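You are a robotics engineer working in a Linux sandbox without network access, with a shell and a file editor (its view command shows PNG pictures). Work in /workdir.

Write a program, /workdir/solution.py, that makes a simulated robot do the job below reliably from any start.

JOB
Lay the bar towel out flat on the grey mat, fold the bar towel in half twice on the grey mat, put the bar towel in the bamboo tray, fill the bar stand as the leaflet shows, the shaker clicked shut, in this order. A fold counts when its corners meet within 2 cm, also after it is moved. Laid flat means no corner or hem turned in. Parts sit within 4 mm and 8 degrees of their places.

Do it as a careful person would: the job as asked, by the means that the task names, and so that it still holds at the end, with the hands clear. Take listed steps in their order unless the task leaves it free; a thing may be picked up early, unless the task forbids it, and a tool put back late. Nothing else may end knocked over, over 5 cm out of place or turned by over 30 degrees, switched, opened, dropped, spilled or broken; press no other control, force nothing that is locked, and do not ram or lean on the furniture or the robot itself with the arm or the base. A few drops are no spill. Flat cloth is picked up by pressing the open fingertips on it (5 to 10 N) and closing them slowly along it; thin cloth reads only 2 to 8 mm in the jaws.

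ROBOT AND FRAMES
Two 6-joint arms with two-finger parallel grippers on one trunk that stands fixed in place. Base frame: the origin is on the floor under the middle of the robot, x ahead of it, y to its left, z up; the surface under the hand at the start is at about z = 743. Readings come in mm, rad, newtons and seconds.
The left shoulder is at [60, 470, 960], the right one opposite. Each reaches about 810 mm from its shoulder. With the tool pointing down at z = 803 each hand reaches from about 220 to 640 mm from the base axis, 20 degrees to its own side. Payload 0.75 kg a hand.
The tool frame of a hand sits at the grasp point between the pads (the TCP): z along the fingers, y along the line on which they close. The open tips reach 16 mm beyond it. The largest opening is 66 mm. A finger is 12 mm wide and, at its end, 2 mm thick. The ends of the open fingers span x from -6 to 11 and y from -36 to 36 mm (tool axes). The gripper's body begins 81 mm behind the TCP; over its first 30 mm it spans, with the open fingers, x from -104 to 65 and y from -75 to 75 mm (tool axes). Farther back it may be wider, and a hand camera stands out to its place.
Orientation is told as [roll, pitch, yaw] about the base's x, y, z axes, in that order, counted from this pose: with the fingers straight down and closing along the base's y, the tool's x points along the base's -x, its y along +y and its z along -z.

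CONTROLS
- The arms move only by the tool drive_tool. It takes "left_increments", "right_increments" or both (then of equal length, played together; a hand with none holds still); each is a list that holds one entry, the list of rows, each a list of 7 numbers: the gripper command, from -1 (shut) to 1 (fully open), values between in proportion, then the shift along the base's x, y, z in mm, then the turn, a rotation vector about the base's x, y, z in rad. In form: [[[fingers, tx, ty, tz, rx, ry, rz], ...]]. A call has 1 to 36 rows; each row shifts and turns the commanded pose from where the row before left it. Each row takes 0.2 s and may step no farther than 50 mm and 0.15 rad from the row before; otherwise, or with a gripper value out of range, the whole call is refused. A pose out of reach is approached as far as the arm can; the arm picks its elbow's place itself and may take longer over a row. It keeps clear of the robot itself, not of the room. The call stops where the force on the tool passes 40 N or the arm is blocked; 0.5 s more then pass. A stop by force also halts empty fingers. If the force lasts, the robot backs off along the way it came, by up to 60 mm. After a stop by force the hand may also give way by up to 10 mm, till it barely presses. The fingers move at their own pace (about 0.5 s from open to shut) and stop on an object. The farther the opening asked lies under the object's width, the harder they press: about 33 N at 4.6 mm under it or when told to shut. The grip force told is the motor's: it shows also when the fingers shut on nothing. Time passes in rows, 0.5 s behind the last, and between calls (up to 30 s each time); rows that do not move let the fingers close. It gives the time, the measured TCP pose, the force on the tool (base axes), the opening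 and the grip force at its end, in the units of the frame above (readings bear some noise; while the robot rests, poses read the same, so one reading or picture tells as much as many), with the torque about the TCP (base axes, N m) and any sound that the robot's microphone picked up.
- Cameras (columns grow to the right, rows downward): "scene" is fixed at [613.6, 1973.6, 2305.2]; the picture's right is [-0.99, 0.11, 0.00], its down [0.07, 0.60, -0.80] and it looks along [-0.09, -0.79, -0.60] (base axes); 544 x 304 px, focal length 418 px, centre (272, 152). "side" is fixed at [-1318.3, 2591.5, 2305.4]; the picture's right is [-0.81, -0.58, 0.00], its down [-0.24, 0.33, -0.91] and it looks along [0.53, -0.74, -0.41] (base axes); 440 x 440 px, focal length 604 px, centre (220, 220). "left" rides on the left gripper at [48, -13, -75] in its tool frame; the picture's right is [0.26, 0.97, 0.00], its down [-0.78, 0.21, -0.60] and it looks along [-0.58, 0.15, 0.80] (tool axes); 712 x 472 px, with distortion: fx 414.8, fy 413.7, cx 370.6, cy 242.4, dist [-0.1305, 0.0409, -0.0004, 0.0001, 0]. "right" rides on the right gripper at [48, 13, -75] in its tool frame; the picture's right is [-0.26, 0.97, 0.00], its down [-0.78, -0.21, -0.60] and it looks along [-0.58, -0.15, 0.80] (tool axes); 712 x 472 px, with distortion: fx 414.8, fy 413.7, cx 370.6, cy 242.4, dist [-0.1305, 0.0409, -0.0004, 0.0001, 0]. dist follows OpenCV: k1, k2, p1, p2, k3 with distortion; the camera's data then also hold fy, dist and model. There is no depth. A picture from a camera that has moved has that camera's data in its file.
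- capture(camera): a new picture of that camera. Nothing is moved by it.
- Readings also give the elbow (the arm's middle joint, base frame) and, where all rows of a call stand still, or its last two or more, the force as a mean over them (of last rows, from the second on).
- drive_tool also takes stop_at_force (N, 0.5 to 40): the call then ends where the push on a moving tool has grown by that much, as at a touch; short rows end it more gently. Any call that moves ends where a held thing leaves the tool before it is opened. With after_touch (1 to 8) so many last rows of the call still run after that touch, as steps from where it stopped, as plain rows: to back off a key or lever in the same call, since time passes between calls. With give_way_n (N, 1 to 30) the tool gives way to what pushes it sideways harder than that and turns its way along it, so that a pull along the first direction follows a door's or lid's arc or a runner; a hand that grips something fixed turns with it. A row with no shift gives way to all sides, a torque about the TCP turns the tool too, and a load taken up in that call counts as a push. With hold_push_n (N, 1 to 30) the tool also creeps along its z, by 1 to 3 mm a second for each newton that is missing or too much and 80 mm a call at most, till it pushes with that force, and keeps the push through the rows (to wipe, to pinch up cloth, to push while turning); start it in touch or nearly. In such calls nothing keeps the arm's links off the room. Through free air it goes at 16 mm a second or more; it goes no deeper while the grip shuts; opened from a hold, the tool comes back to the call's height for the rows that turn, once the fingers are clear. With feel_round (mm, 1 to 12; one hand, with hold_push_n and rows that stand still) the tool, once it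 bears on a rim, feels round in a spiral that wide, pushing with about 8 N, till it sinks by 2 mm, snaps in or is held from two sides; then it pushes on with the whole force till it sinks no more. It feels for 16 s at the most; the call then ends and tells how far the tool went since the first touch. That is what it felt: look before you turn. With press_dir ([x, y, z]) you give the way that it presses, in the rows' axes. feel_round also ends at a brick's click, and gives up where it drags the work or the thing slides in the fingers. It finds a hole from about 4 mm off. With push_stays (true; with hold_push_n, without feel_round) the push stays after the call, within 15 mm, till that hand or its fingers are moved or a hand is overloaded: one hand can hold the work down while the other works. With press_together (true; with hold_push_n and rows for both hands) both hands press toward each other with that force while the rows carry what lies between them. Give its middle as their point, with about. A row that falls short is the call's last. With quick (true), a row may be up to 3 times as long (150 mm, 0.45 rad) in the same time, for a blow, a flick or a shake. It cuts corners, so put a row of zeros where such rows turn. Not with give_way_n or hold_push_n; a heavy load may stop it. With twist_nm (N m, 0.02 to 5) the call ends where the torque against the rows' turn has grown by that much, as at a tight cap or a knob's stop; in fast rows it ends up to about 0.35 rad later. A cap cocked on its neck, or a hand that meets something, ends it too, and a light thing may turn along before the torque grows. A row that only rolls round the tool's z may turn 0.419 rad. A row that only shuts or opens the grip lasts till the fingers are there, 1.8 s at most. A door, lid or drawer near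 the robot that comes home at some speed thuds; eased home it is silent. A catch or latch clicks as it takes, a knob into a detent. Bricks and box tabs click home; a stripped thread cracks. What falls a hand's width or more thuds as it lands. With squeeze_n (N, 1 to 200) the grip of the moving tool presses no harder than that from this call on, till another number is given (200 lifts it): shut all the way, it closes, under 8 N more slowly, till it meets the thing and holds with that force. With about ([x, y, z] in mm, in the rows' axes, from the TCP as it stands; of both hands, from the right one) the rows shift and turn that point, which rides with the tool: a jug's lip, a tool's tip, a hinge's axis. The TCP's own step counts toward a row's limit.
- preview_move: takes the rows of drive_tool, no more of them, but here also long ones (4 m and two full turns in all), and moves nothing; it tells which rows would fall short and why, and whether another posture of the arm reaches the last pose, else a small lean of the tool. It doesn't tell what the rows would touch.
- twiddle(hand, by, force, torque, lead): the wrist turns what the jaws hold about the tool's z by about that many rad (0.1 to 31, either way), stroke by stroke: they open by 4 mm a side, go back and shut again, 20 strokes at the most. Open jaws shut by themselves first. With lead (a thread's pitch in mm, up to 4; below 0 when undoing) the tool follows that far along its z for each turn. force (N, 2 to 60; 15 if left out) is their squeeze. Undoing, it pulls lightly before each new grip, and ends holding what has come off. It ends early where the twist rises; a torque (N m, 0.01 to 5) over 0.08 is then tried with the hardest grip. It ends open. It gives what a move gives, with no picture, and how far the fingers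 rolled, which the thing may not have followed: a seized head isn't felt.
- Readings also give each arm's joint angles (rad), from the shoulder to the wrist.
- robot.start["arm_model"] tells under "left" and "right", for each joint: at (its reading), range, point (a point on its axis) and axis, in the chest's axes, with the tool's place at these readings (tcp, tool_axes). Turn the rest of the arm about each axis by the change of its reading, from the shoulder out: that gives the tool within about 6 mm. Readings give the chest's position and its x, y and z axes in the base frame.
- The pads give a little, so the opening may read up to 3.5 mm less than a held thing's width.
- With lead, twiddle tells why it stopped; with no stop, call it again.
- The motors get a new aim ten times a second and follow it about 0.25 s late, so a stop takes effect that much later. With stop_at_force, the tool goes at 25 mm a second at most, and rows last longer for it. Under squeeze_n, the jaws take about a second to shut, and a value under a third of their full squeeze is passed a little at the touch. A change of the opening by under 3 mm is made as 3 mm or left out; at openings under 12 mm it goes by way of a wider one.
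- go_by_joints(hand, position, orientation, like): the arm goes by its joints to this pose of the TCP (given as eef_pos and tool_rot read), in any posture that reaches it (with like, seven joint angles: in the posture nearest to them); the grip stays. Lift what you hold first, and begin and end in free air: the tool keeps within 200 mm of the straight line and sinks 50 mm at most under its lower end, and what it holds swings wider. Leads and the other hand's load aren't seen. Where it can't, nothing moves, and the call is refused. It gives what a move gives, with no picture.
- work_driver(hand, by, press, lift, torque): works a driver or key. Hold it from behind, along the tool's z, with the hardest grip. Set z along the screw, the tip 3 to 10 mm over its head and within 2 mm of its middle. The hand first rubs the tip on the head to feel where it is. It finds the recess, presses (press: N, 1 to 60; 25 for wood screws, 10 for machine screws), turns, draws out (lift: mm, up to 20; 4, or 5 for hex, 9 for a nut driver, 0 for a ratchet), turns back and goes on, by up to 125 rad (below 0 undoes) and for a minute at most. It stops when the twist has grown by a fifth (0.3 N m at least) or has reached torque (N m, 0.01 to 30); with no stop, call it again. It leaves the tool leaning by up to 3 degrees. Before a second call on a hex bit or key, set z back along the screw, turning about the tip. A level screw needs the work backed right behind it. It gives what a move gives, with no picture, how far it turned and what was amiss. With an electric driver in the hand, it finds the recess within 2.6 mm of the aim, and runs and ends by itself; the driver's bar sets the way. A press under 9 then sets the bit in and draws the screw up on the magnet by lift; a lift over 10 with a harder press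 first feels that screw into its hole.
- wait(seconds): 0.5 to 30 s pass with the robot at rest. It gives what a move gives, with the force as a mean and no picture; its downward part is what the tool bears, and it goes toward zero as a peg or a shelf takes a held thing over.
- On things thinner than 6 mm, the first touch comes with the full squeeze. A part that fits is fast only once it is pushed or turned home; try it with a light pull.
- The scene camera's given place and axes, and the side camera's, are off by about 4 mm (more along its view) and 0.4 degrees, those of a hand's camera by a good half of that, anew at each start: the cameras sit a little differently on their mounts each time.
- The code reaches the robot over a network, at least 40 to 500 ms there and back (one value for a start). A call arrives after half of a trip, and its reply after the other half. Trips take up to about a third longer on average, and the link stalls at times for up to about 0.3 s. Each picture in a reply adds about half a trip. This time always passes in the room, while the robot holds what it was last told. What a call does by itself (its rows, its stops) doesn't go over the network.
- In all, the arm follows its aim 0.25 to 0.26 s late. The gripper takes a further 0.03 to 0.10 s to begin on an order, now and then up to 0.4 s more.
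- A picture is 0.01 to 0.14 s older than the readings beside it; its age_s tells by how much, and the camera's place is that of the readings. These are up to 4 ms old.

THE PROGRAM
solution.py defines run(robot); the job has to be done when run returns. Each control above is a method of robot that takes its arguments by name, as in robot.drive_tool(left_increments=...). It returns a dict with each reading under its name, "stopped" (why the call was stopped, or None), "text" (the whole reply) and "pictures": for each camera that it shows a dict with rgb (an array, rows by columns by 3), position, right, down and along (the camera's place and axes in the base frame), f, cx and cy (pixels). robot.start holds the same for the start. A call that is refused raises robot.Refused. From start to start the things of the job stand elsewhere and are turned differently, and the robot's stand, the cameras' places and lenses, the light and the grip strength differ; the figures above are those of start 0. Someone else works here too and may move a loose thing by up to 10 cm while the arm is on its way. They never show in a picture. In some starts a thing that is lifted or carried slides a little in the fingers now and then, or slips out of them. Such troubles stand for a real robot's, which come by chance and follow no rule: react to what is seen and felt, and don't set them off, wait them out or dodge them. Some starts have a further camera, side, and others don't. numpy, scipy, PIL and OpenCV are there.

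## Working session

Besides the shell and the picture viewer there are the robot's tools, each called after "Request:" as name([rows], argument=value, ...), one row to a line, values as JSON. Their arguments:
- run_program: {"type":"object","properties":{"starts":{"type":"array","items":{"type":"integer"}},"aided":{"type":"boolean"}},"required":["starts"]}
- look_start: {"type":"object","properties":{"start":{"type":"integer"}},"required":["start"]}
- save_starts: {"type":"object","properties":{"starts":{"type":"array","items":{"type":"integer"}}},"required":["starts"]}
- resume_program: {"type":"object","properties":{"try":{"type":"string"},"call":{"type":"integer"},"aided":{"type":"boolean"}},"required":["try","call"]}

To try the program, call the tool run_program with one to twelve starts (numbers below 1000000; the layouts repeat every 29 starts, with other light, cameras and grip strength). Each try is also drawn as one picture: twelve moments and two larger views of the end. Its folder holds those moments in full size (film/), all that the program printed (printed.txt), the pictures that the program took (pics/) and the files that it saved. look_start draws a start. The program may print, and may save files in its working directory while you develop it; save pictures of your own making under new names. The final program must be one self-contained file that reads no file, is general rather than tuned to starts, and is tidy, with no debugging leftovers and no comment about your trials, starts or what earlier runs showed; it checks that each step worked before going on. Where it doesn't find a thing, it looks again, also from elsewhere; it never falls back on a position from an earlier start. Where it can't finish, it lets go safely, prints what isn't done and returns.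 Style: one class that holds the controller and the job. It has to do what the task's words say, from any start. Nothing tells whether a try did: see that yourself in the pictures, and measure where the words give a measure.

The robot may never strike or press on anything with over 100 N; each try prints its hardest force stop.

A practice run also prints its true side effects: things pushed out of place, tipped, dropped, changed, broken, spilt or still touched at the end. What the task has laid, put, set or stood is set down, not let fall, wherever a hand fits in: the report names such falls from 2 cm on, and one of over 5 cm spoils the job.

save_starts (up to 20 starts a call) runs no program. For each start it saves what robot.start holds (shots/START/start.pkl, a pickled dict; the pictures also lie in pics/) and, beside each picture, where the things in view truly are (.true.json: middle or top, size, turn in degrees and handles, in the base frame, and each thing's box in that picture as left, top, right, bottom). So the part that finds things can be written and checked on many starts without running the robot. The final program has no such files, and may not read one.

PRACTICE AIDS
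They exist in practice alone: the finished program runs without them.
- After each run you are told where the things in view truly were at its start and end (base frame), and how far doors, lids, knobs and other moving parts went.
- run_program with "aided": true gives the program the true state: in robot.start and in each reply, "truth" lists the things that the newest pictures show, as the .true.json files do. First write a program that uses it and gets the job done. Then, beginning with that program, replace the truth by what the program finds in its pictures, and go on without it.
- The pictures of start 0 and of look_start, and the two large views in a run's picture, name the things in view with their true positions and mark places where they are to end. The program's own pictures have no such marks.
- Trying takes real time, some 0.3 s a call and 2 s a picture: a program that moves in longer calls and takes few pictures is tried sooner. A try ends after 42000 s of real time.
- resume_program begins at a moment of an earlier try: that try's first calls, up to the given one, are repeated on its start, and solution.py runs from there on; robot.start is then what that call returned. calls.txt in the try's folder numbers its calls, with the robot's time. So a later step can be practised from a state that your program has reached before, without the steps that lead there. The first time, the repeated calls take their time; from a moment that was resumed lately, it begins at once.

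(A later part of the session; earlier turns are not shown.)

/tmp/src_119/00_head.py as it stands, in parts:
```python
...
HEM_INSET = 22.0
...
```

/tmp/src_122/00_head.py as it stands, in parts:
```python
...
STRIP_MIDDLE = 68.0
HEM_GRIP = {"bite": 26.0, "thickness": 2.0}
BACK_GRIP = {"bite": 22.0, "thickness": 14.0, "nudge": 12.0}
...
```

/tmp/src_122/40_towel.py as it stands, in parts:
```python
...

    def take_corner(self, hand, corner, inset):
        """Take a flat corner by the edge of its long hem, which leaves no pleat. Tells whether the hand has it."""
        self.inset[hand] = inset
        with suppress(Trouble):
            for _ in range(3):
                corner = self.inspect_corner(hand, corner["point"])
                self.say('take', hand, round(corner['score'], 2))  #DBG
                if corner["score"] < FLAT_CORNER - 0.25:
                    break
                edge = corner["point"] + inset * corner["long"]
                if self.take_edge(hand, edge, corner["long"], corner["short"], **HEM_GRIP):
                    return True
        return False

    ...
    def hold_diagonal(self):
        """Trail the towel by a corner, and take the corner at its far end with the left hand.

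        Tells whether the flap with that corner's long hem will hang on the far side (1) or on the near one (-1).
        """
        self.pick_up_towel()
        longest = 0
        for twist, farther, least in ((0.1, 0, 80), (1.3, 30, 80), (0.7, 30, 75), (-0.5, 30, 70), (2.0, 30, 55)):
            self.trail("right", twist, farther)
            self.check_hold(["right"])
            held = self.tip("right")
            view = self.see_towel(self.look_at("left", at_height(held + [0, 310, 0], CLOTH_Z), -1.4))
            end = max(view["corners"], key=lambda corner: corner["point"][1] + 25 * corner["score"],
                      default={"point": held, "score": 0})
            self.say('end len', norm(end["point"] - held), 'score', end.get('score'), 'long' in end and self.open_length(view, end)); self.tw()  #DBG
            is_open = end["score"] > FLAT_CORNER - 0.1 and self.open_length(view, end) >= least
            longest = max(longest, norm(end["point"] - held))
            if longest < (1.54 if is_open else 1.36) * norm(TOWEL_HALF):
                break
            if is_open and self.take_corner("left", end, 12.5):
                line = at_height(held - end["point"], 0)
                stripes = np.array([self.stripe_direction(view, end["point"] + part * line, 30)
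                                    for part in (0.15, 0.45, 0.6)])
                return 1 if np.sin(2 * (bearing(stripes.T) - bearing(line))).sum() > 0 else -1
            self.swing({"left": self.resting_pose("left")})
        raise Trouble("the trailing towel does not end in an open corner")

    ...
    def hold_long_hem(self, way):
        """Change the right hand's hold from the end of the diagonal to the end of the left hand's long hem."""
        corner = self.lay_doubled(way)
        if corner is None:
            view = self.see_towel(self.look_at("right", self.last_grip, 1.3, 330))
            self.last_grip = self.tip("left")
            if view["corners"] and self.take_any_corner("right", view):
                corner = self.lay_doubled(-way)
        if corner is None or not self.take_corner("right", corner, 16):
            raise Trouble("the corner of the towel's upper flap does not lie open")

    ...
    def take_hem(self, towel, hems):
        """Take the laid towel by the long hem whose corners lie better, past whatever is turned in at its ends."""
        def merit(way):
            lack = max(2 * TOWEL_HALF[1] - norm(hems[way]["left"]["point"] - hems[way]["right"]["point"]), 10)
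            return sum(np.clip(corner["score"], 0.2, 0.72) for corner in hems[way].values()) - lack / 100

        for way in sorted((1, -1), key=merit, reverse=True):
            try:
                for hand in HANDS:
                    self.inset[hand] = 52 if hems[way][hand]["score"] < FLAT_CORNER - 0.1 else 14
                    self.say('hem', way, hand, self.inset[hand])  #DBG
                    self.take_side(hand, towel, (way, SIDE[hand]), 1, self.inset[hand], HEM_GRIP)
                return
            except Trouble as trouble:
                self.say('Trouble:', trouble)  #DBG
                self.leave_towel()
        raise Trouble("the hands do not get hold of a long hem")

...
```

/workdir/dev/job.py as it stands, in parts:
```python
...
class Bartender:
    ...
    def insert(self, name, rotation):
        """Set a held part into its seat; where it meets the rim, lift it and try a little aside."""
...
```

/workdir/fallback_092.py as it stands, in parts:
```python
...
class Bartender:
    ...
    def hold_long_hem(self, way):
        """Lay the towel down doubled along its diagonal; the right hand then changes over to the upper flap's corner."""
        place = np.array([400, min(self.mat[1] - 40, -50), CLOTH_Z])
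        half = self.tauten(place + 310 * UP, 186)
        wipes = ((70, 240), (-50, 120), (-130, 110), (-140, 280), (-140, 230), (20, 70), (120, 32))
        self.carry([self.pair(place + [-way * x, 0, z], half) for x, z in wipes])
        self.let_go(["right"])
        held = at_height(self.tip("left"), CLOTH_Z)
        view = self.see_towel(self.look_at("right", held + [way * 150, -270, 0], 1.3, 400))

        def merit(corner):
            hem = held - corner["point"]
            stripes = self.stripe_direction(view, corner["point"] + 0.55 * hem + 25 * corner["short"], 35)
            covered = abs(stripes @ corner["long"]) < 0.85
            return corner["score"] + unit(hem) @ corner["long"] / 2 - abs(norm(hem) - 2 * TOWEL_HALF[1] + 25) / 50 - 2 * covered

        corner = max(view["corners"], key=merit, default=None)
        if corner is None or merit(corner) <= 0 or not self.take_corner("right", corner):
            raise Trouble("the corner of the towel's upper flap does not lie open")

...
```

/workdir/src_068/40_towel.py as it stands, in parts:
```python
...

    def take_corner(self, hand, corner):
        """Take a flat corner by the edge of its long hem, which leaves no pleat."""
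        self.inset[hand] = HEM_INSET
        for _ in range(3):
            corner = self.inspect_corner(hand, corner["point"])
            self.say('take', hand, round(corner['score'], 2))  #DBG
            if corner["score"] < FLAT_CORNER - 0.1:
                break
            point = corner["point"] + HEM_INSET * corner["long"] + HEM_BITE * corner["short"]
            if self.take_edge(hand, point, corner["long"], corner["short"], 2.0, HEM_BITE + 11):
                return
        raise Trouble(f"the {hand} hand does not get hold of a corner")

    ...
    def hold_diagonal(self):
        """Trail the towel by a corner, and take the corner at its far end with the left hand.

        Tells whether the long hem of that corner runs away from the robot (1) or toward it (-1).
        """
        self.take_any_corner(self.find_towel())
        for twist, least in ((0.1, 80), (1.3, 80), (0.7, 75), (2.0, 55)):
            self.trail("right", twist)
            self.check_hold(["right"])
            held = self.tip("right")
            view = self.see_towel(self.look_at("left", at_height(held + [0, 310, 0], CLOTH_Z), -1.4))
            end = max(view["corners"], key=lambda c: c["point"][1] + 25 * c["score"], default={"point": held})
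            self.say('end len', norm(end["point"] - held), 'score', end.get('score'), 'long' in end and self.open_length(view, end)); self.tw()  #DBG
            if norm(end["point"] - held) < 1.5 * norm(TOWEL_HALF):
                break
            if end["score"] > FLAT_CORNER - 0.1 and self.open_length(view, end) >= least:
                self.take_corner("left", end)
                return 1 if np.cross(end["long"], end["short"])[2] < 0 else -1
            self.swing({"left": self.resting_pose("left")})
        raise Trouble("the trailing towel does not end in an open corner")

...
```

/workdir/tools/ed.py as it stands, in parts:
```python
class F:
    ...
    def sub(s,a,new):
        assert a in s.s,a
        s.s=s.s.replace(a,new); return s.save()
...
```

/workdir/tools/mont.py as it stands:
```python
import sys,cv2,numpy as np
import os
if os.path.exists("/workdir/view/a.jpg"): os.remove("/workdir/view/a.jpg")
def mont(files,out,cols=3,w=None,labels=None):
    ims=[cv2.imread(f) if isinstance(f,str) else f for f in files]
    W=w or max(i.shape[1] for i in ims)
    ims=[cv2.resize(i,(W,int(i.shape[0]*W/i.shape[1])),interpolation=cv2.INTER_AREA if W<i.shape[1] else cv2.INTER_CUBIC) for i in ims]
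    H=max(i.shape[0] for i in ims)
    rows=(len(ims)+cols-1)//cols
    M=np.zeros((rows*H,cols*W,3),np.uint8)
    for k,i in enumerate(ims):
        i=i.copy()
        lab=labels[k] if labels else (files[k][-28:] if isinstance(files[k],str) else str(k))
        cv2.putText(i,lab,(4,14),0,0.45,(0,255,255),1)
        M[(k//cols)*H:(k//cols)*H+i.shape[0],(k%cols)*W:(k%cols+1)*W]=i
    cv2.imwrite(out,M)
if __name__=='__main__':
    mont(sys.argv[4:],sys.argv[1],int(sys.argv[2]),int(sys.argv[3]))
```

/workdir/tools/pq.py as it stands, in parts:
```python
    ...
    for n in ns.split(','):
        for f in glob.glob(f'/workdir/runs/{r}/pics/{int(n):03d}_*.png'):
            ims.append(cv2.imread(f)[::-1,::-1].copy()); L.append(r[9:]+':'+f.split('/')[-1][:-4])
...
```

```bash
cd /workdir; cat tools/pp.py; ls runs/122_start246; ls runs/122_start246/pics | grep png | tr '\n' ' ' | sed 's/.png//g;s/_left/l/g;s/_right/r/g'; cat runs/122_*/printed.txt
```

```text
# pp.py cols width run_startS:n[,n..] ...
import sys; sys.path[:0]=['/workdir/dev','/workdir/tools']
from rig import *; from mont import mont
ims=[];L=[]
for a in sys.argv[3:]:
    r,ns=a.split(':'); r=r.replace('_','_start')
    for n in ns.split(','):
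        for f in glob.glob(f'/workdir/runs/{r}/v/{int(n):04d}*'):
            ims.append(loadv(f)['rgb'][::-1,::-1,::-1].copy()); L.append(f.split('start')[1][:-4])
mont(ims,'/workdir/view/a.jpg',int(sys.argv[1]),int(sys.argv[2]),L)
calls.txt
film
film.png
pics
printed.txt
solution.py
000l 000r 000_scene 000_side 002l 003r 007l 009l 012l 014l 016l 019l 021l 024l 026l 029l 031l 035r 037r 040r 042r 044r 047r 049r 052r 054r 057r 059r 062r 066l 068l 071l 073l 076r 079l 080r 082r 085r 103l 105l 121r 123r 138r 146l 147r 149r 151r 166l 175l 183l 185l 199r 201r 216l 217r 219l 221r 223l 225r 228l 236r 250l 251r 253l 255r 257l 259r 261l 270r 284l 285r 287l 289r 292l 294r 320l 324l 331l 332r 335r 337r 348r 350r 352r 356l 358l 360l 362l 364l 366l 381r 382l 400l 402l 404l 419r 420l 435l 437l 452r 453l 477l 479l 495r 496l 514l 517l 519l 521l 523l 525l 527l 542r 543l 562l 564l 566l 581r 582l 600l 602l 
```

View /workdir/runs/122_start246/film.png

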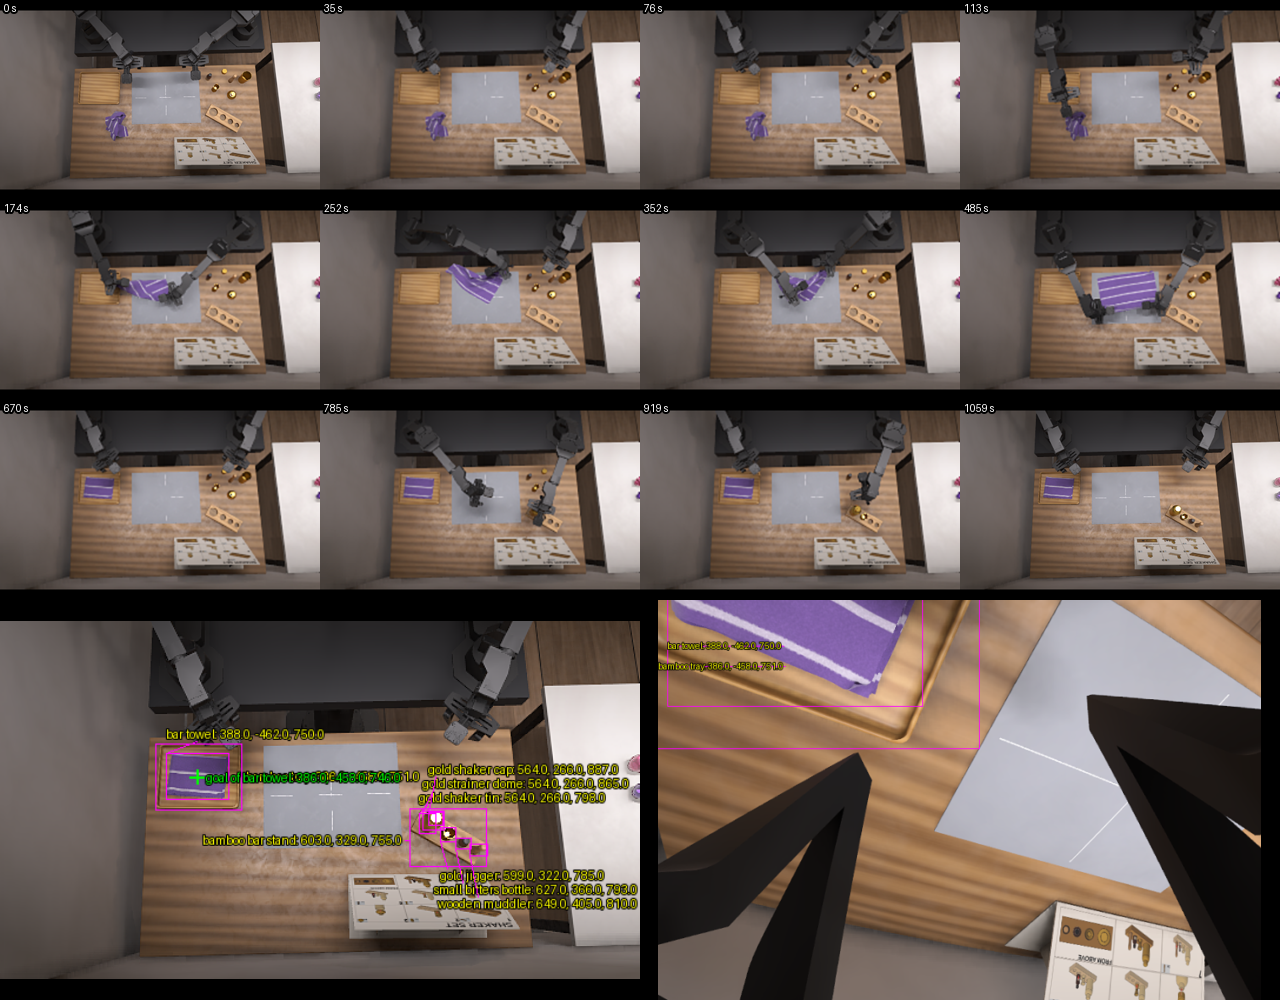

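```bash
cd /workdir && cat > tools/pu.py <<'E'
# pu.py cols width run_S:n[,n..] : pictures of an unaided run (pics numbering)
import sys,glob,cv2; sys.path[:0]=['/workdir/tools']
from mont import mont
ims=[];L=[]
for a in sys.argv[3:]:
    r,ns=a.split(':'); r=r.replace('_','_start')
    for n in ns.split(','):
        for f in glob.glob(f'/workdir/runs/{r}/pics/{int(n):03d}_*.png'):
            ims.append(cv2.imread(f)[::-1,::-1].copy()); L.append(f.split('start')[1][:-4])
mont(ims,'/workdir/view/a.jpg',int(sys.argv[1]),int(sys.argv[2]),L)
E
python3 tools/pu.py 4 440 122_246:219,221,223,225,255,257,259,261,287,289,292,294,335,337,350,352
```

```text
(no output)
```

View /workdir/view/a.jpg

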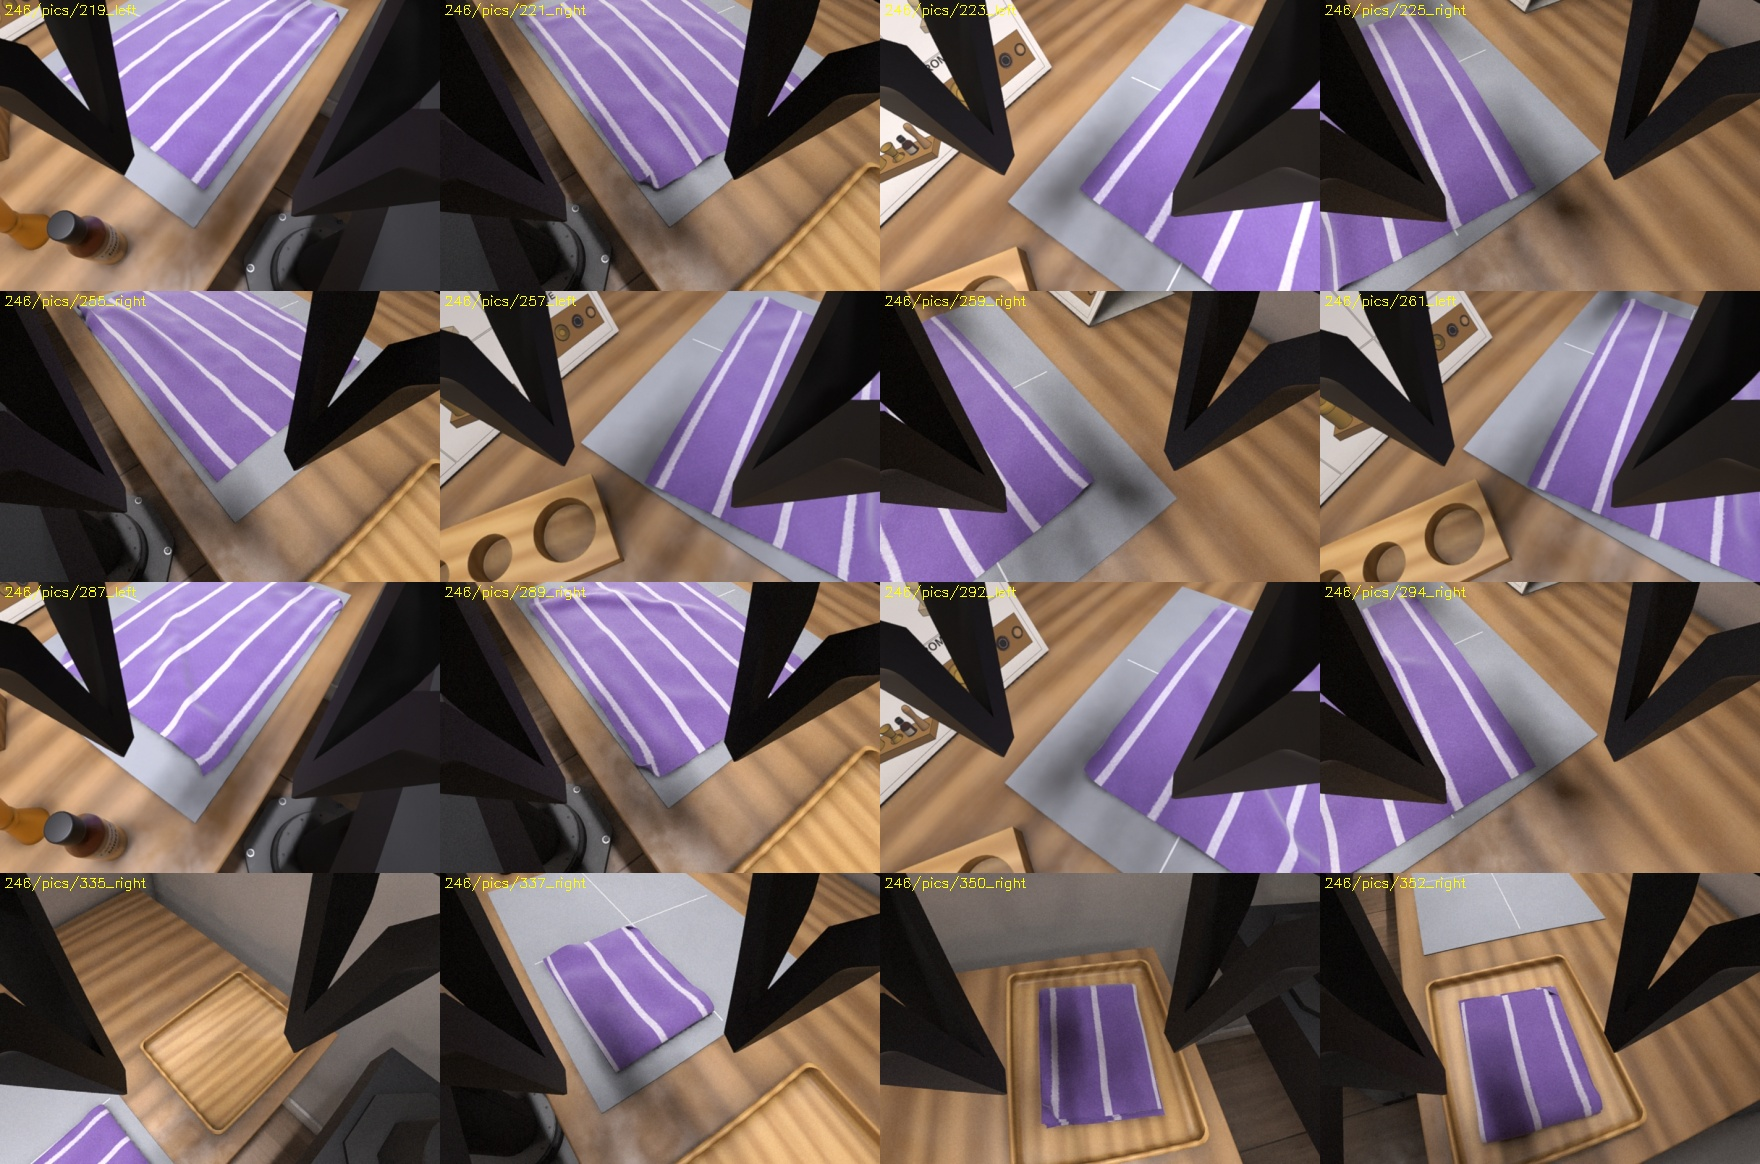

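```bash
cd /workdir && cat dev/lays.py && python3 - <<'E'
import sys; sys.path.insert(0,'tools')
from ed import F
f=F('00_head.py')
f.sub('HEM_GRIP =','# A hem is gripped so near its corner that the tip rises with it instead of creasing.\nHEM_INSET = 12.5\nHEM_GRIP =')
f=F('40_towel.py')
f.sub('''def take_corner(self, hand, corner, inset):''','''def take_corner(self, hand, corner):''')
f.sub('''        self.inset[hand] = inset
        with''','''        self.inset[hand] = HEM_INSET
        with''')
f.sub('corner["point"] + inset * corner["long"]','corner["point"] + HEM_INSET * corner["long"]')
f.sub('self.take_corner("left", end, 12.5)','self.take_corner("left", end)')
f.sub('self.take_corner("right", corner, 16)','self.take_corner("right", corner)')
f.sub('FLAT_CORNER - 0.1 else 14','FLAT_CORNER - 0.1 else HEM_INSET')
E
python3 tools/build.py; ls runs/122_start244/pics | grep png | tr '\n' ' ' | sed 's/.png//g;s/_left/l/g;s/_right/r/g'; echo;  ls runs/122_start240/pics | grep png | tr '\n' ' ' | sed 's/.png//g;s/_left/l/g;s/_right/r/g'
```

```text
import sys; sys.path.insert(0,'/workdir/dev')
from ex import *
import job
job.TOWEL_TRIES=1; job.SPREAD_TRIES=8
def main(b):
    flat=b.lies_flat; n=[0]
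    def lf(*a):
        n[0]+=1; return flat(*a) and n[0]>=2
    b.lies_flat=lf; st=b.state; b.state=lambda:{k:v for k,v in st().items() if not callable(v)}
    b.calibrate(); b.say(b.survey_bar()); b.find_tray(); b.mark('cal')
    try: b.put_towel_away(); b.say('DONE')
    except Trouble as e: b.say('TOWEL FAILED',e)
run=go(main)
000l 000r 000_scene 000_side 002l 003r 007l 009l 011l 014l 016l 018l 021l 023l 026l 028l 030l 033l 036r 039r 041r 043r 046r 048r 051r 053r 056r 058r 060r 063r 067l 069l 072l 074l 077r 080l 081r 083r 086r 103l 111l 112r 114r 117r 133l 142l 144l 158r 160r 168l 169r 171r 173r 187l 195l 203l 206l 230l 231r 233r 235r 250l 258l 265l 273l 281l 283l 296r 298r 312l 313r 315l 317r 319l 321r 348l 356l 357r 359r 361r 375l 382l 383r 385r 387r 400l 402l 416r 418r 431l 432r 434l 437r 439l 441r 466l 471l 477l 478r 481r 483r 494r 496r 498r 501l 503l 505l 507l 509l 511l 526r 527l 546l 548l 550l 565r 566l 579l 581l 596r 597l 620l 622l 637r 638l 651r 652l 661r 662l 671r 672l 692l 694l 697l 699l 701l 703l 705l 721l 723l 725l 727l 729l 732l 734l 736l 738l 740l 754r 755l 773l 776l 778l 792r 793l 812l 
000l 000r 000_scene 000_side 002l 003r 007l 009l 011l 014l 016l 018l 021l 023l 026l 028l 030l 033l 036r 039r 041r 043r 046r 048r 051r 053r 056r 058r 060r 063r 067l 069l 072l 074l 077r 080l 081r 083r 086r 103l 112l 113r 115r 117r 132l 135l 146l 161r 163r 177l 178r 180l 182r 184l 187r 214l 218l 225l 226r 229r 231r 243r 245r 247r 250l 253l 255l 257l 259l 261l 276r 277l 297l 299l 301l 316r 317l 332l 334l 349r 350l 374l 376l 391r 392l 401r 402l 413r 414l 424r 425l 437r 438l 448r 449l 459r 460l 473l 475l 477l 479l 481l 484l 498r 499l 511r 512l 521r 522l 533r 534l 551l 553l 555l 558l 560l 562l 564l 579r 580l 602l 604l 606l 608l 624r 625l 645l 647l 
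```

```bash
cd /workdir && cp dev/lays.py solution.py
```

```text
(no output)
```

Request:
run_program(starts=[246,244,248,249,250,251,261,262,263,264,265,266], aided=true)

```text
start 246: the program ran to its end; ended at 691 s after 312 calls; force stops 0; side effects: none; picture: runs/123_start246/film.png
truly, at the start (base frame, mm): bar towel middle [628.0, -347.0, 762.0], its own corners [[639.0, -411.0, 741.0], [727.0, -353.0, 750.0], [697.0, -271.0, 741.0], [576.0, -418.0, 741.0]], 19% lying open; grey mat top [456.0, -30.0, 743.0], turned -90.0 degrees; towel tray top [386.0, -458.0, 746.0], turned -92.0 degrees; bamboo bar stand middle [602.0, 329.0, 755.0], turned 58.0 degrees; gold shaker tin middle [352.0, 472.0, 790.0], turned 76.0 degrees; gold jigger middle [411.0, 286.0, 777.0], turned -90.0 degrees; small bitters bottle middle [337.0, 249.0, 785.0], turned -60.0 degrees; wooden muddler middle [358.0, 394.0, 802.0], turned -81.0 degrees; gold strainer dome middle [453.0, 393.0, 764.0], turned 74.0 degrees; gold shaker cap middle [294.0, 359.0, 751.0], turned 117.0 degrees; bamboo tray middle [386.0, -458.0, 751.0], turned -92.0 degrees
truly, at the end (base frame, mm): bar towel middle [392.0, -456.0, 750.0], its own corners [[467.0, -382.0, 760.0], [451.0, -362.0, 749.0], [450.0, -365.0, 749.0], [450.0, -366.0, 747.0]], 27% lying open; grey mat top [456.0, -30.0, 743.0], turned -90.0 degrees; towel tray top [386.0, -458.0, 746.0], turned -92.0 degrees; bamboo bar stand middle [602.0, 329.0, 755.0], turned 58.0 degrees; gold shaker tin middle [352.0, 472.0, 790.0], turned 76.0 degrees; gold jigger middle [411.0, 286.0, 777.0], turned -90.0 degrees; small bitters bottle middle [337.0, 249.0, 785.0], turned -60.0 degrees; wooden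 muddler middle [358.0, 394.0, 802.0], turned -81.0 degrees; gold strainer dome middle [453.0, 393.0, 764.0], turned 74.0 degrees; gold shaker cap middle [294.0, 359.0, 751.0], turned 117.0 degrees; bamboo tray middle [386.0, -458.0, 751.0], turned -92.0 degrees

start 244: the program ran to its end; ended at 621 s after 315 calls; force stops 0; side effects: none; picture: runs/123_start244/film.png
truly, at the start (base frame, mm): bar towel middle [618.0, -342.0, 762.0], its own corners [[626.0, -412.0, 741.0], [721.0, -370.0, 745.0], [711.0, -289.0, 757.0], [519.0, -365.0, 741.0]], 18% lying open; grey mat top [406.0, 20.0, 743.0], turned -90.0 degrees; towel tray top [343.0, -411.0, 746.0], turned -89.0 degrees; bamboo bar stand middle [589.0, 363.0, 755.0], turned -87.0 degrees; gold shaker tin middle [474.0, 308.0, 790.0], turned -176.0 degrees; gold jigger middle [275.0, 578.0, 777.0], turned 95.0 degrees; small bitters bottle middle [359.0, 334.0, 785.0], turned 52.0 degrees; wooden muddler middle [289.0, 446.0, 802.0], turned -124.0 degrees; gold strainer dome middle [389.0, 466.0, 764.0], turned 32.0 degrees; gold shaker cap middle [304.0, 512.0, 751.0], turned -111.0 degrees
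truly, at the end (base frame, mm): bar towel middle [356.0, -413.0, 750.0], its own corners [[417.0, -328.0, 748.0], [416.0, -328.0, 747.0], [426.0, -329.0, 756.0], [424.0, -326.0, 756.0]], 27% lying open; grey mat top [406.0, 20.0, 743.0], turned -90.0 degrees; towel tray top [343.0, -412.0, 746.0], turned -89.0 degrees; bamboo bar stand middle [589.0, 363.0, 755.0], turned -87.0 degrees; gold shaker tin middle [474.0, 308.0, 790.0], turned -176.0 degrees; gold jigger middle [275.0, 578.0, 777.0], turned 95.0 degrees; small bitters bottle middle [359.0, 334.0, 785.0], turned 52.0 degrees; wooden muddler middle [289.0, 446.0, 802.0], turned -124.0 degrees; gold strainer dome middle [389.0, 466.0, 764.0], turned 32.0 degrees; gold shaker cap middle [304.0, 512.0, 751.0], turned -111.0 degrees; bamboo tray middle [343.0, -412.0, 751.0], turned -89.0 degrees

start 248: the program ran to its end; ended at 477 s after 209 calls; force stops 0; side effects: none; picture: runs/123_start248/film.png
truly, at the start (base frame, mm): bar towel middle [637.0, -445.0, 764.0], its own corners [[690.0, -508.0, 741.0], [737.0, -447.0, 741.0], [686.0, -374.0, 741.0], [603.0, -541.0, 741.0]], 20% lying open; grey mat top [456.0, -30.0, 743.0], turned -90.0 degrees; towel tray top [396.0, -410.0, 746.0], turned -88.0 degrees; bamboo bar stand middle [570.0, 348.0, 755.0], turned -85.0 degrees; gold shaker tin middle [422.0, 498.0, 790.0], turned 27.0 degrees; gold jigger middle [288.0, 229.0, 777.0], turned 23.0 degrees; small bitters bottle middle [410.0, 276.0, 785.0], turned -48.0 degrees; wooden muddler middle [383.0, 361.0, 802.0], turned -112.0 degrees; gold strainer dome middle [305.0, 320.0, 764.0], turned -143.0 degrees; gold shaker cap middle [438.0, 417.0, 751.0], turned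 154.0 degrees; bamboo tray middle [396.0, -410.0, 751.0], turned -88.0 degrees
truly, at the end (base frame, mm): bar towel middle [392.0, -412.0, 750.0], its own corners [[446.0, -316.0, 747.0], [445.0, -317.0, 749.0], [443.0, -308.0, 751.0], [446.0, -323.0, 753.0]], 26% lying open; grey mat top [456.0, -30.0, 743.0], turned -90.0 degrees; towel tray top [396.0, -411.0, 746.0], turned -87.0 degrees; bamboo bar stand middle [570.0, 348.0, 755.0], turned -85.0 degrees; gold shaker tin middle [422.0, 498.0, 790.0], turned 27.0 degrees; gold jigger middle [288.0, 229.0, 777.0], turned 23.0 degrees; small bitters bottle middle [410.0, 276.0, 785.0], turned -48.0 degrees; wooden muddler middle [383.0, 361.0, 802.0], turned -112.0 degrees; gold strainer dome middle [305.0, 320.0, 764.0], turned -143.0 degrees; bamboo tray middle [396.0, -411.0, 751.0], turned -87.0 degrees

start 249: the program ran to its end; ended at 467 s after 230 calls; force stops 0; side effects: none; picture: runs/123_start249/film.png
truly, at the start (base frame, mm): bar towel middle [609.0, -342.0, 760.0], its own corners [[611.0, -411.0, 742.0], [710.0, -365.0, 766.0], [672.0, -256.0, 741.0], [541.0, -413.0, 741.0]], 20% lying open; grey mat top [406.0, -30.0, 743.0], turned -90.0 degrees; towel tray top [338.0, -458.0, 746.0], turned -87.0 degrees; bamboo bar stand middle [532.0, 350.0, 755.0], turned -72.0 degrees; gold shaker tin middle [287.0, 490.0, 790.0], turned 93.0 degrees; gold jigger middle [262.0, 321.0, 777.0], turned -91.0 degrees; small bitters bottle middle [359.0, 367.0, 785.0], turned -136.0 degrees; wooden muddler middle [225.0, 385.0, 802.0], turned -88.0 degrees; gold strainer dome middle [379.0, 497.0, 764.0], turned -46.0 degrees; gold shaker cap middle [394.0, 255.0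, 751.0], turned 43.0 degrees; bamboo tray middle [338.0, -458.0, 751.0], turned -87.0 degrees
truly, at the end (base frame, mm): bar towel middle [349.0, -458.0, 750.0], its own corners [[402.0, -364.0, 747.0], [404.0, -365.0, 748.0], [411.0, -363.0, 750.0], [413.0, -373.0, 752.0]], 26% lying open; grey mat top [406.0, -30.0, 743.0], turned -90.0 degrees; towel tray top [338.0, -458.0, 746.0], turned -87.0 degrees; bamboo bar stand middle [532.0, 350.0, 755.0], turned -72.0 degrees; gold shaker tin middle [287.0, 490.0, 790.0], turned 93.0 degrees; gold jigger middle [262.0, 321.0, 777.0], turned -91.0 degrees; small bitters bottle middle [359.0, 367.0, 785.0], turned -136.0 degrees; wooden muddler middle [225.0, 385.0, 802.0], turned -88.0 degrees; gold strainer dome middle [379.0, 497.0, 764.0], turned -46.0 degrees; gold shaker cap middle [394.0, 255.0, 751.0], turned 43.0 degrees; bamboo tray middle [338.0, -458.0, 751.0], turned -87.0 degrees

start 250: the program ran to its end; ended at 522 s after 276 calls; force stops 0; side effects: none; picture: runs/123_start250/film.png
truly, at the start (base frame, mm): bar towel middle [682.0, -431.0, 765.0], its own corners [[706.0, -460.0, 741.0], [779.0, -420.0, 741.0], [739.0, -387.0, 744.0], [640.0, -530.0, 741.0]], 19% lying open; grey mat top [456.0, -30.0, 743.0], turned -90.0 degrees; towel tray top [381.0, -436.0, 746.0], turned -94.0 degrees; bamboo bar stand middle [605.0, 379.0, 755.0], turned -107.0 degrees; gold shaker tin middle [408.0, 406.0, 790.0], turned 114.0 degrees; gold jigger middle [378.0, 308.0, 777.0], turned -118.0 degrees; small bitters bottle middle [387.0, 232.0, 785.0], turned 80.0 degrees; wooden muddler middle [298.0, 314.0, 802.0], turned -79.0 degrees; gold strainer dome middle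 [477.0, 312.0, 764.0], turned 25.0 degrees; gold shaker cap middle [290.0, 464.0, 751.0], turned 160.0 degrees; bamboo tray middle [381.0, -436.0, 751.0], turned -94.0 degrees
truly, at the end (base frame, mm): bar towel middle [382.0, -447.0, 750.0], its own corners [[449.0, -360.0, 749.0], [448.0, -363.0, 747.0], [450.0, -362.0, 755.0], [452.0, -363.0, 754.0]], 26% lying open; grey mat top [456.0, -30.0, 743.0], turned -90.0 degrees; towel tray top [381.0, -436.0, 746.0], turned -94.0 degrees; bamboo bar stand middle [605.0, 379.0, 755.0], turned -107.0 degrees; gold shaker tin middle [408.0, 406.0, 790.0], turned 114.0 degrees; gold jigger middle [378.0, 308.0, 777.0], turned -118.0 degrees; small bitters bottle middle [387.0, 232.0, 785.0], turned 80.0 degrees; wooden muddler middle [298.0, 314.0, 802.0], turned -79.0 degrees; gold strainer dome middle [477.0, 312.0, 764.0], turned 25.0 degrees; bamboo tray middle [381.0, -436.0, 751.0], turned -94.0 degrees

start 251: the program ran to its end; ended at 523 s after 253 calls; force stops 0; side effects: none; picture: runs/123_start251/film.png
truly, at the start (base frame, mm): bar towel middle [646.0, -349.0, 764.0], its own corners [[657.0, -407.0, 744.0], [748.0, -371.0, 746.0], [688.0, -294.0, 768.0], [567.0, -416.0, 741.0]], 17% lying open; grey mat top [456.0, -30.0, 743.0], turned -90.0 degrees; towel tray top [398.0, -415.0, 746.0], turned -88.0 degrees; bamboo bar stand middle [569.0, 314.0, 755.0], turned 117.0 degrees; gold shaker tin middle [406.0, 412.0, 790.0], turned 36.0 degrees; gold jigger middle [331.0, 254.0, 777.0], turned 169.0 degrees; small bitters bottle middle [531.0, 510.0, 785.0], turned -176.0 degrees; wooden muddler middle [314.0, 373.0, 802.0], turned -67.0 degrees; gold strainer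 dome middle [424.0, 258.0, 764.0], turned -106.0 degrees; gold shaker cap middle [333.0, 317.0, 751.0], turned -151.0 degrees; bamboo tray middle [398.0, -415.0, 751.0], turned -88.0 degrees
truly, at the end (base frame, mm): bar towel middle [399.0, -417.0, 750.0], its own corners [[447.0, -326.0, 747.0], [454.0, -327.0, 747.0], [463.0, -322.0, 747.0], [462.0, -332.0, 750.0]], 27% lying open; grey mat top [456.0, -30.0, 743.0], turned -90.0 degrees; towel tray top [398.0, -415.0, 746.0], turned -88.0 degrees; bamboo bar stand middle [569.0, 314.0, 755.0], turned 117.0 degrees; gold shaker tin middle [406.0, 412.0, 790.0], turned 36.0 degrees; gold jigger middle [331.0, 254.0, 777.0], turned 169.0 degrees; small bitters bottle middle [531.0, 510.0, 785.0], turned -176.0 degrees; wooden muddler middle [314.0, 373.0, 802.0], turned -67.0 degrees; gold strainer dome middle [424.0, 258.0, 764.0], turned -106.0 degrees; gold shaker cap middle [333.0, 317.0, 751.0], turned -151.0 degrees; bamboo tray middle [398.0, -415.0, 751.0], turned -88.0 degrees

start 261: the program ran to its end; ended at 357 s after 169 calls; force stops 0; side effects: none; picture: runs/123_start261/film.png
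truly, at the start (base frame, mm): bar towel middle [674.0, -397.0, 763.0], its own corners [[721.0, -451.0, 752.0], [776.0, -385.0, 743.0], [745.0, -347.0, 758.0], [612.0, -490.0, 741.0]], 19% lying open; grey mat top [456.0, -30.0, 743.0], turned -90.0 degrees; towel tray top [392.0, -413.0, 746.0], turned -86.0 degrees; bamboo bar stand middle [597.0, 416.0, 755.0], turned 65.0 degrees; gold shaker tin middle [389.0, 514.0, 790.0], turned -4.0 degrees; gold jigger middle [357.0, 265.0, 777.0], turned -46.0 degrees; small bitters bottle middle [382.0, 429.0, 785.0], turned 95.0 degrees; wooden muddler middle [327.0, 443.0, 802.0], turned -121.0 degrees; gold strainer dome middle [447.0, 260.0, 764.0], turned -162.0 degrees; gold shaker cap middle [418.0, 361.0, 751.0], turned 12.0 degrees; bamboo tray middle [392.0, -413.0, 751.0], turned -86.0 degrees
truly, at the end (base frame, mm): bar towel middle [447.0, -22.0, 745.0], its own corners [[316.0, 165.0, 746.0], [581.0, 163.0, 744.0], [576.0, -211.0, 744.0], [320.0, -211.0, 744.0]], 99% lying open; grey mat top [456.0, -30.0, 743.0], turned -90.0 degrees; towel tray top [392.0, -413.0, 746.0], turned -86.0 degrees; bamboo bar stand middle [597.0, 416.0, 755.0], turned 65.0 degrees; gold shaker tin middle [389.0, 514.0, 790.0], turned -4.0 degrees; gold jigger middle [357.0, 265.0, 777.0], turned -46.0 degrees; small bitters bottle middle [382.0, 429.0, 785.0], turned 95.0 degrees; wooden muddler middle [327.0, 443.0, 802.0], turned -121.0 degrees; gold strainer dome middle [447.0, 260.0, 764.0], turned -162.0 degrees; gold shaker cap middle [418.0, 361.0, 751.0], turned 12.0 degrees; bamboo tray middle [392.0, -413.0, 751.0], turned -86.0 degrees

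start 262: the program ran to its end; ended at 773 s after 434 calls; force stops 0; side effects: none; picture: runs/123_start262/film.png
truly, at the start (base frame, mm): bar towel middle [650.0, -393.0, 761.0], its own corners [[687.0, -448.0, 741.0], [747.0, -376.0, 745.0], [728.0, -349.0, 749.0], [567.0, -476.0, 741.0]], 19% lying open; grey mat top [456.0, -30.0, 743.0], turned -90.0 degrees; towel tray top [389.0, -443.0, 746.0], turned -94.0 degrees; bamboo bar stand middle [540.0, 317.0, 755.0], turned -4.0 degrees; gold shaker tin middle [551.0, 453.0, 790.0], turned -63.0 degrees; gold jigger middle [271.0, 284.0, 777.0], turned -27.0 degrees; small bitters bottle middle [371.0, 284.0, 785.0], turned 106.0 degrees; wooden muddler middle [351.0, 413.0, 802.0], turned -104.0 degrees; gold strainer dome middle [380.0, 490.0, 764.0], turned -163.0 degrees; gold shaker cap middle [298.0, 353.0, 751.0], turned 153.0 degrees; bamboo tray middle [389.0, -443.0, 751.0], turned -94.0 degrees
truly, at the end (base frame, mm): bar towel middle [394.0, -442.0, 750.0], its own corners [[459.0, -353.0, 748.0], [458.0, -355.0, 747.0], [470.0, -367.0, 756.0], [452.0, -355.0, 751.0]], 28% lying open; grey mat top [456.0, -30.0, 743.0], turned -90.0 degrees; towel tray top [388.0, -445.0, 746.0], turned -93.0 degrees; bamboo bar stand middle [540.0, 317.0, 755.0], turned -4.0 degrees; gold shaker tin middle [551.0, 453.0, 790.0], turned -63.0 degrees; gold jigger middle [271.0, 284.0, 777.0], turned -27.0 degrees; small bitters bottle middle [371.0, 284.0, 785.0], turned 106.0 degrees; wooden muddler middle [351.0, 413.0, 802.0], turned -104.0 degrees; gold strainer dome middle [380.0, 490.0, 764.0], turned -163.0 degrees; gold shaker cap middle [298.0, 353.0, 751.0], turned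 153.0 degrees; bamboo tray middle [388.0, -445.0, 751.0], turned -93.0 degrees

start 263: the program ran to its end; ended at 492 s after 226 calls; force stops 0; side effects: none; picture: runs/123_start263/film.png
truly, at the start (base frame, mm): bar towel middle [650.0, -303.0, 761.0], its own corners [[672.0, -366.0, 741.0], [760.0, -320.0, 753.0], [725.0, -247.0, 741.0], [558.0, -358.0, 741.0]], 18% lying open; grey mat top [456.0, 20.0, 743.0], turned -90.0 degrees; towel tray top [409.0, -406.0, 746.0], turned -90.0 degrees; bamboo bar stand middle [585.0, 359.0, 755.0], turned -103.0 degrees; gold shaker tin middle [473.0, 456.0, 790.0], turned 80.0 degrees; gold jigger middle [283.0, 460.0, 777.0], turned -109.0 degrees; small bitters bottle middle [424.0, 367.0, 785.0], turned -136.0 degrees; wooden muddler middle [399.0, 477.0, 802.0], turned -111.0 degrees; gold strainer dome middle [332.0, 303.0, 764.0], turned 111.0 degrees; gold shaker cap middle [343.0, 389.0, 751.0], turned 114.0 degrees; bamboo tray middle [409.0, -406.0, 751.0], turned -90.0 degrees
truly, at the end (base frame, mm): bar towel middle [399.0, -411.0, 750.0], its own corners [[456.0, -320.0, 747.0], [458.0, -319.0, 749.0], [463.0, -318.0, 750.0], [462.0, -320.0, 752.0]], 26% lying open; grey mat top [456.0, 20.0, 743.0], turned -90.0 degrees; towel tray top [408.0, -410.0, 746.0], turned -89.0 degrees; bamboo bar stand middle [585.0, 359.0, 755.0], turned -103.0 degrees; gold shaker tin middle [473.0, 456.0, 790.0], turned 80.0 degrees; gold jigger middle [283.0, 460.0, 777.0], turned -109.0 degrees; small bitters bottle middle [424.0, 367.0, 785.0], turned -136.0 degrees; wooden muddler middle [399.0, 477.0, 802.0], turned -111.0 degrees; gold strainer dome middle [332.0, 303.0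, 764.0], turned 111.0 degrees; gold shaker cap middle [343.0, 389.0, 751.0], turned 114.0 degrees; bamboo tray middle [408.0, -410.0, 751.0], turned -89.0 degrees

start 264: the program ran to its end; ended at 568 s after 307 calls; force stops 0; side effects: none; picture: runs/123_start264/film.png
truly, at the start (base frame, mm): bar towel middle [665.0, -371.0, 761.0], its own corners [[697.0, -425.0, 742.0], [770.0, -352.0, 757.0], [742.0, -324.0, 757.0], [605.0, -469.0, 741.0]], 20% lying open; grey mat top [456.0, -30.0, 743.0], turned -90.0 degrees; towel tray top [378.0, -436.0, 746.0], turned -92.0 degrees; bamboo bar stand middle [557.0, 428.0, 755.0], turned -5.0 degrees; gold shaker tin middle [366.0, 462.0, 790.0], turned -98.0 degrees; gold jigger middle [291.0, 447.0, 777.0], turned -27.0 degrees; small bitters bottle middle [355.0, 279.0, 785.0], turned -124.0 degrees; wooden muddler middle [297.0, 386.0, 802.0], turned -73.0 degrees; gold strainer dome middle [438.0, 319.0, 764.0], turned -104.0 degrees; gold shaker cap middle [544.0, 309.0, 751.0], turned 163.0 degrees; bamboo tray middle [378.0, -436.0, 751.0], turned -92.0 degrees
truly, at the end (base frame, mm): bar towel middle [376.0, -436.0, 750.0], its own corners [[437.0, -345.0, 747.0], [440.0, -354.0, 748.0], [438.0, -339.0, 749.0], [432.0, -361.0, 764.0]], 26% lying open; grey mat top [456.0, -30.0, 743.0], turned -90.0 degrees; towel tray top [378.0, -437.0, 746.0], turned -92.0 degrees; bamboo bar stand middle [557.0, 428.0, 755.0], turned -5.0 degrees; gold shaker tin middle [366.0, 462.0, 790.0], turned -98.0 degrees; gold jigger middle [291.0, 447.0, 777.0], turned -27.0 degrees; small bitters bottle middle [355.0, 279.0, 785.0], turned -124.0 degrees; wooden muddler middle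 [297.0, 386.0, 802.0], turned -73.0 degrees; gold strainer dome middle [438.0, 319.0, 764.0], turned -104.0 degrees; gold shaker cap middle [544.0, 309.0, 751.0], turned 163.0 degrees; bamboo tray middle [378.0, -437.0, 751.0], turned -92.0 degrees

start 265: the program ran to its end; ended at 380 s after 210 calls; force stops 0; side effects: none; picture: runs/123_start265/film.png
truly, at the start (base frame, mm): bar towel middle [574.0, -377.0, 762.0], its own corners [[602.0, -438.0, 741.0], [679.0, -386.0, 752.0], [619.0, -339.0, 783.0], [503.0, -465.0, 741.0]], 20% lying open; grey mat top [406.0, 20.0, 743.0], turned -90.0 degrees; towel tray top [351.0, -410.0, 746.0], turned -87.0 degrees; bamboo bar stand middle [532.0, 439.0, 755.0], turned -79.0 degrees; gold shaker tin middle [321.0, 516.0, 790.0], turned 97.0 degrees; gold jigger middle [304.0, 293.0, 777.0], turned -1.0 degrees; small bitters bottle middle [261.0, 349.0, 785.0], turned -117.0 degrees; wooden muddler middle [323.0, 364.0, 802.0], turned -93.0 degrees; gold strainer dome middle [423.0, 384.0, 764.0], turned 87.0 degrees; gold shaker cap middle [534.0, 273.0, 751.0], turned 31.0 degrees; bamboo tray middle [351.0, -410.0, 751.0], turned -87.0 degrees
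truly, at the end (base frame, mm): bar towel middle [354.0, -431.0, 750.0], its own corners [[409.0, -341.0, 747.0], [412.0, -341.0, 749.0], [411.0, -335.0, 750.0], [412.0, -337.0, 752.0]], 26% lying open; grey mat top [406.0, 20.0, 743.0], turned -90.0 degrees; towel tray top [351.0, -414.0, 746.0], turned -87.0 degrees; bamboo bar stand middle [532.0, 439.0, 755.0], turned -79.0 degrees; gold shaker tin middle [321.0, 516.0, 790.0], turned 97.0 degrees; gold jigger middle [304.0, 293.0, 777.0], turned -1.0 degrees; small bitters bottle middle [261.0, 349.0, 785.0], turned -117.0 degrees; wooden muddler middle [323.0, 364.0, 802.0], turned -93.0 degrees; gold strainer dome middle [423.0, 384.0, 764.0], turned 87.0 degrees; gold shaker cap middle [534.0, 273.0, 751.0], turned 31.0 degrees; bamboo tray middle [351.0, -414.0, 751.0], turned -87.0 degrees

start 266: the program ran to its end; ended at 411 s after 218 calls; force stops 0; side effects: none; picture: runs/123_start266/film.png
truly, at the start (base frame, mm): bar towel middle [648.0, -414.0, 763.0], its own corners [[668.0, -487.0, 741.0], [753.0, -436.0, 752.0], [682.0, -336.0, 747.0], [584.0, -461.0, 741.0]], 17% lying open; grey mat top [456.0, -30.0, 743.0], turned -90.0 degrees; towel tray top [393.0, -449.0, 746.0], turned -91.0 degrees; bamboo bar stand middle [605.0, 335.0, 755.0], turned 99.0 degrees; gold shaker tin middle [467.0, 451.0, 790.0], turned -12.0 degrees; gold jigger middle [337.0, 256.0, 777.0], turned -60.0 degrees; small bitters bottle middle [395.0, 447.0, 785.0], turned 121.0 degrees; wooden muddler middle [410.0, 381.0, 802.0], turned -84.0 degrees; gold strainer dome middle [499.0, 337.0, 764.0], turned -81.0 degrees; gold shaker cap middle [308.0, 390.0, 751.0], turned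 180.0 degrees
truly, at the end (base frame, mm): bar towel middle [375.0, -40.0, 747.0], its own corners [[405.0, 162.0, 744.0], [443.0, 138.0, 744.0], [448.0, -234.0, 744.0], [444.0, -211.0, 744.0]], 52% lying open; grey mat top [456.0, -30.0, 743.0], turned -90.0 degrees; towel tray top [393.0, -449.0, 746.0], turned -91.0 degrees; bamboo bar stand middle [605.0, 335.0, 755.0], turned 99.0 degrees; gold shaker tin middle [467.0, 451.0, 790.0], turned -12.0 degrees; gold jigger middle [337.0, 256.0, 777.0], turned -60.0 degrees; small bitters bottle middle [395.0, 447.0, 785.0], turned 121.0 degrees; wooden muddler middle [410.0, 381.0, 802.0], turned -84.0 degrees; gold strainer dome middle [499.0, 337.0, 764.0], turned -81.0 degrees; gold shaker cap middle [308.0, 390.0, 751.0], turned 180.0 degrees; bamboo tray middle [393.0, -449.0, 751.0], turned -91.0 degrees
```

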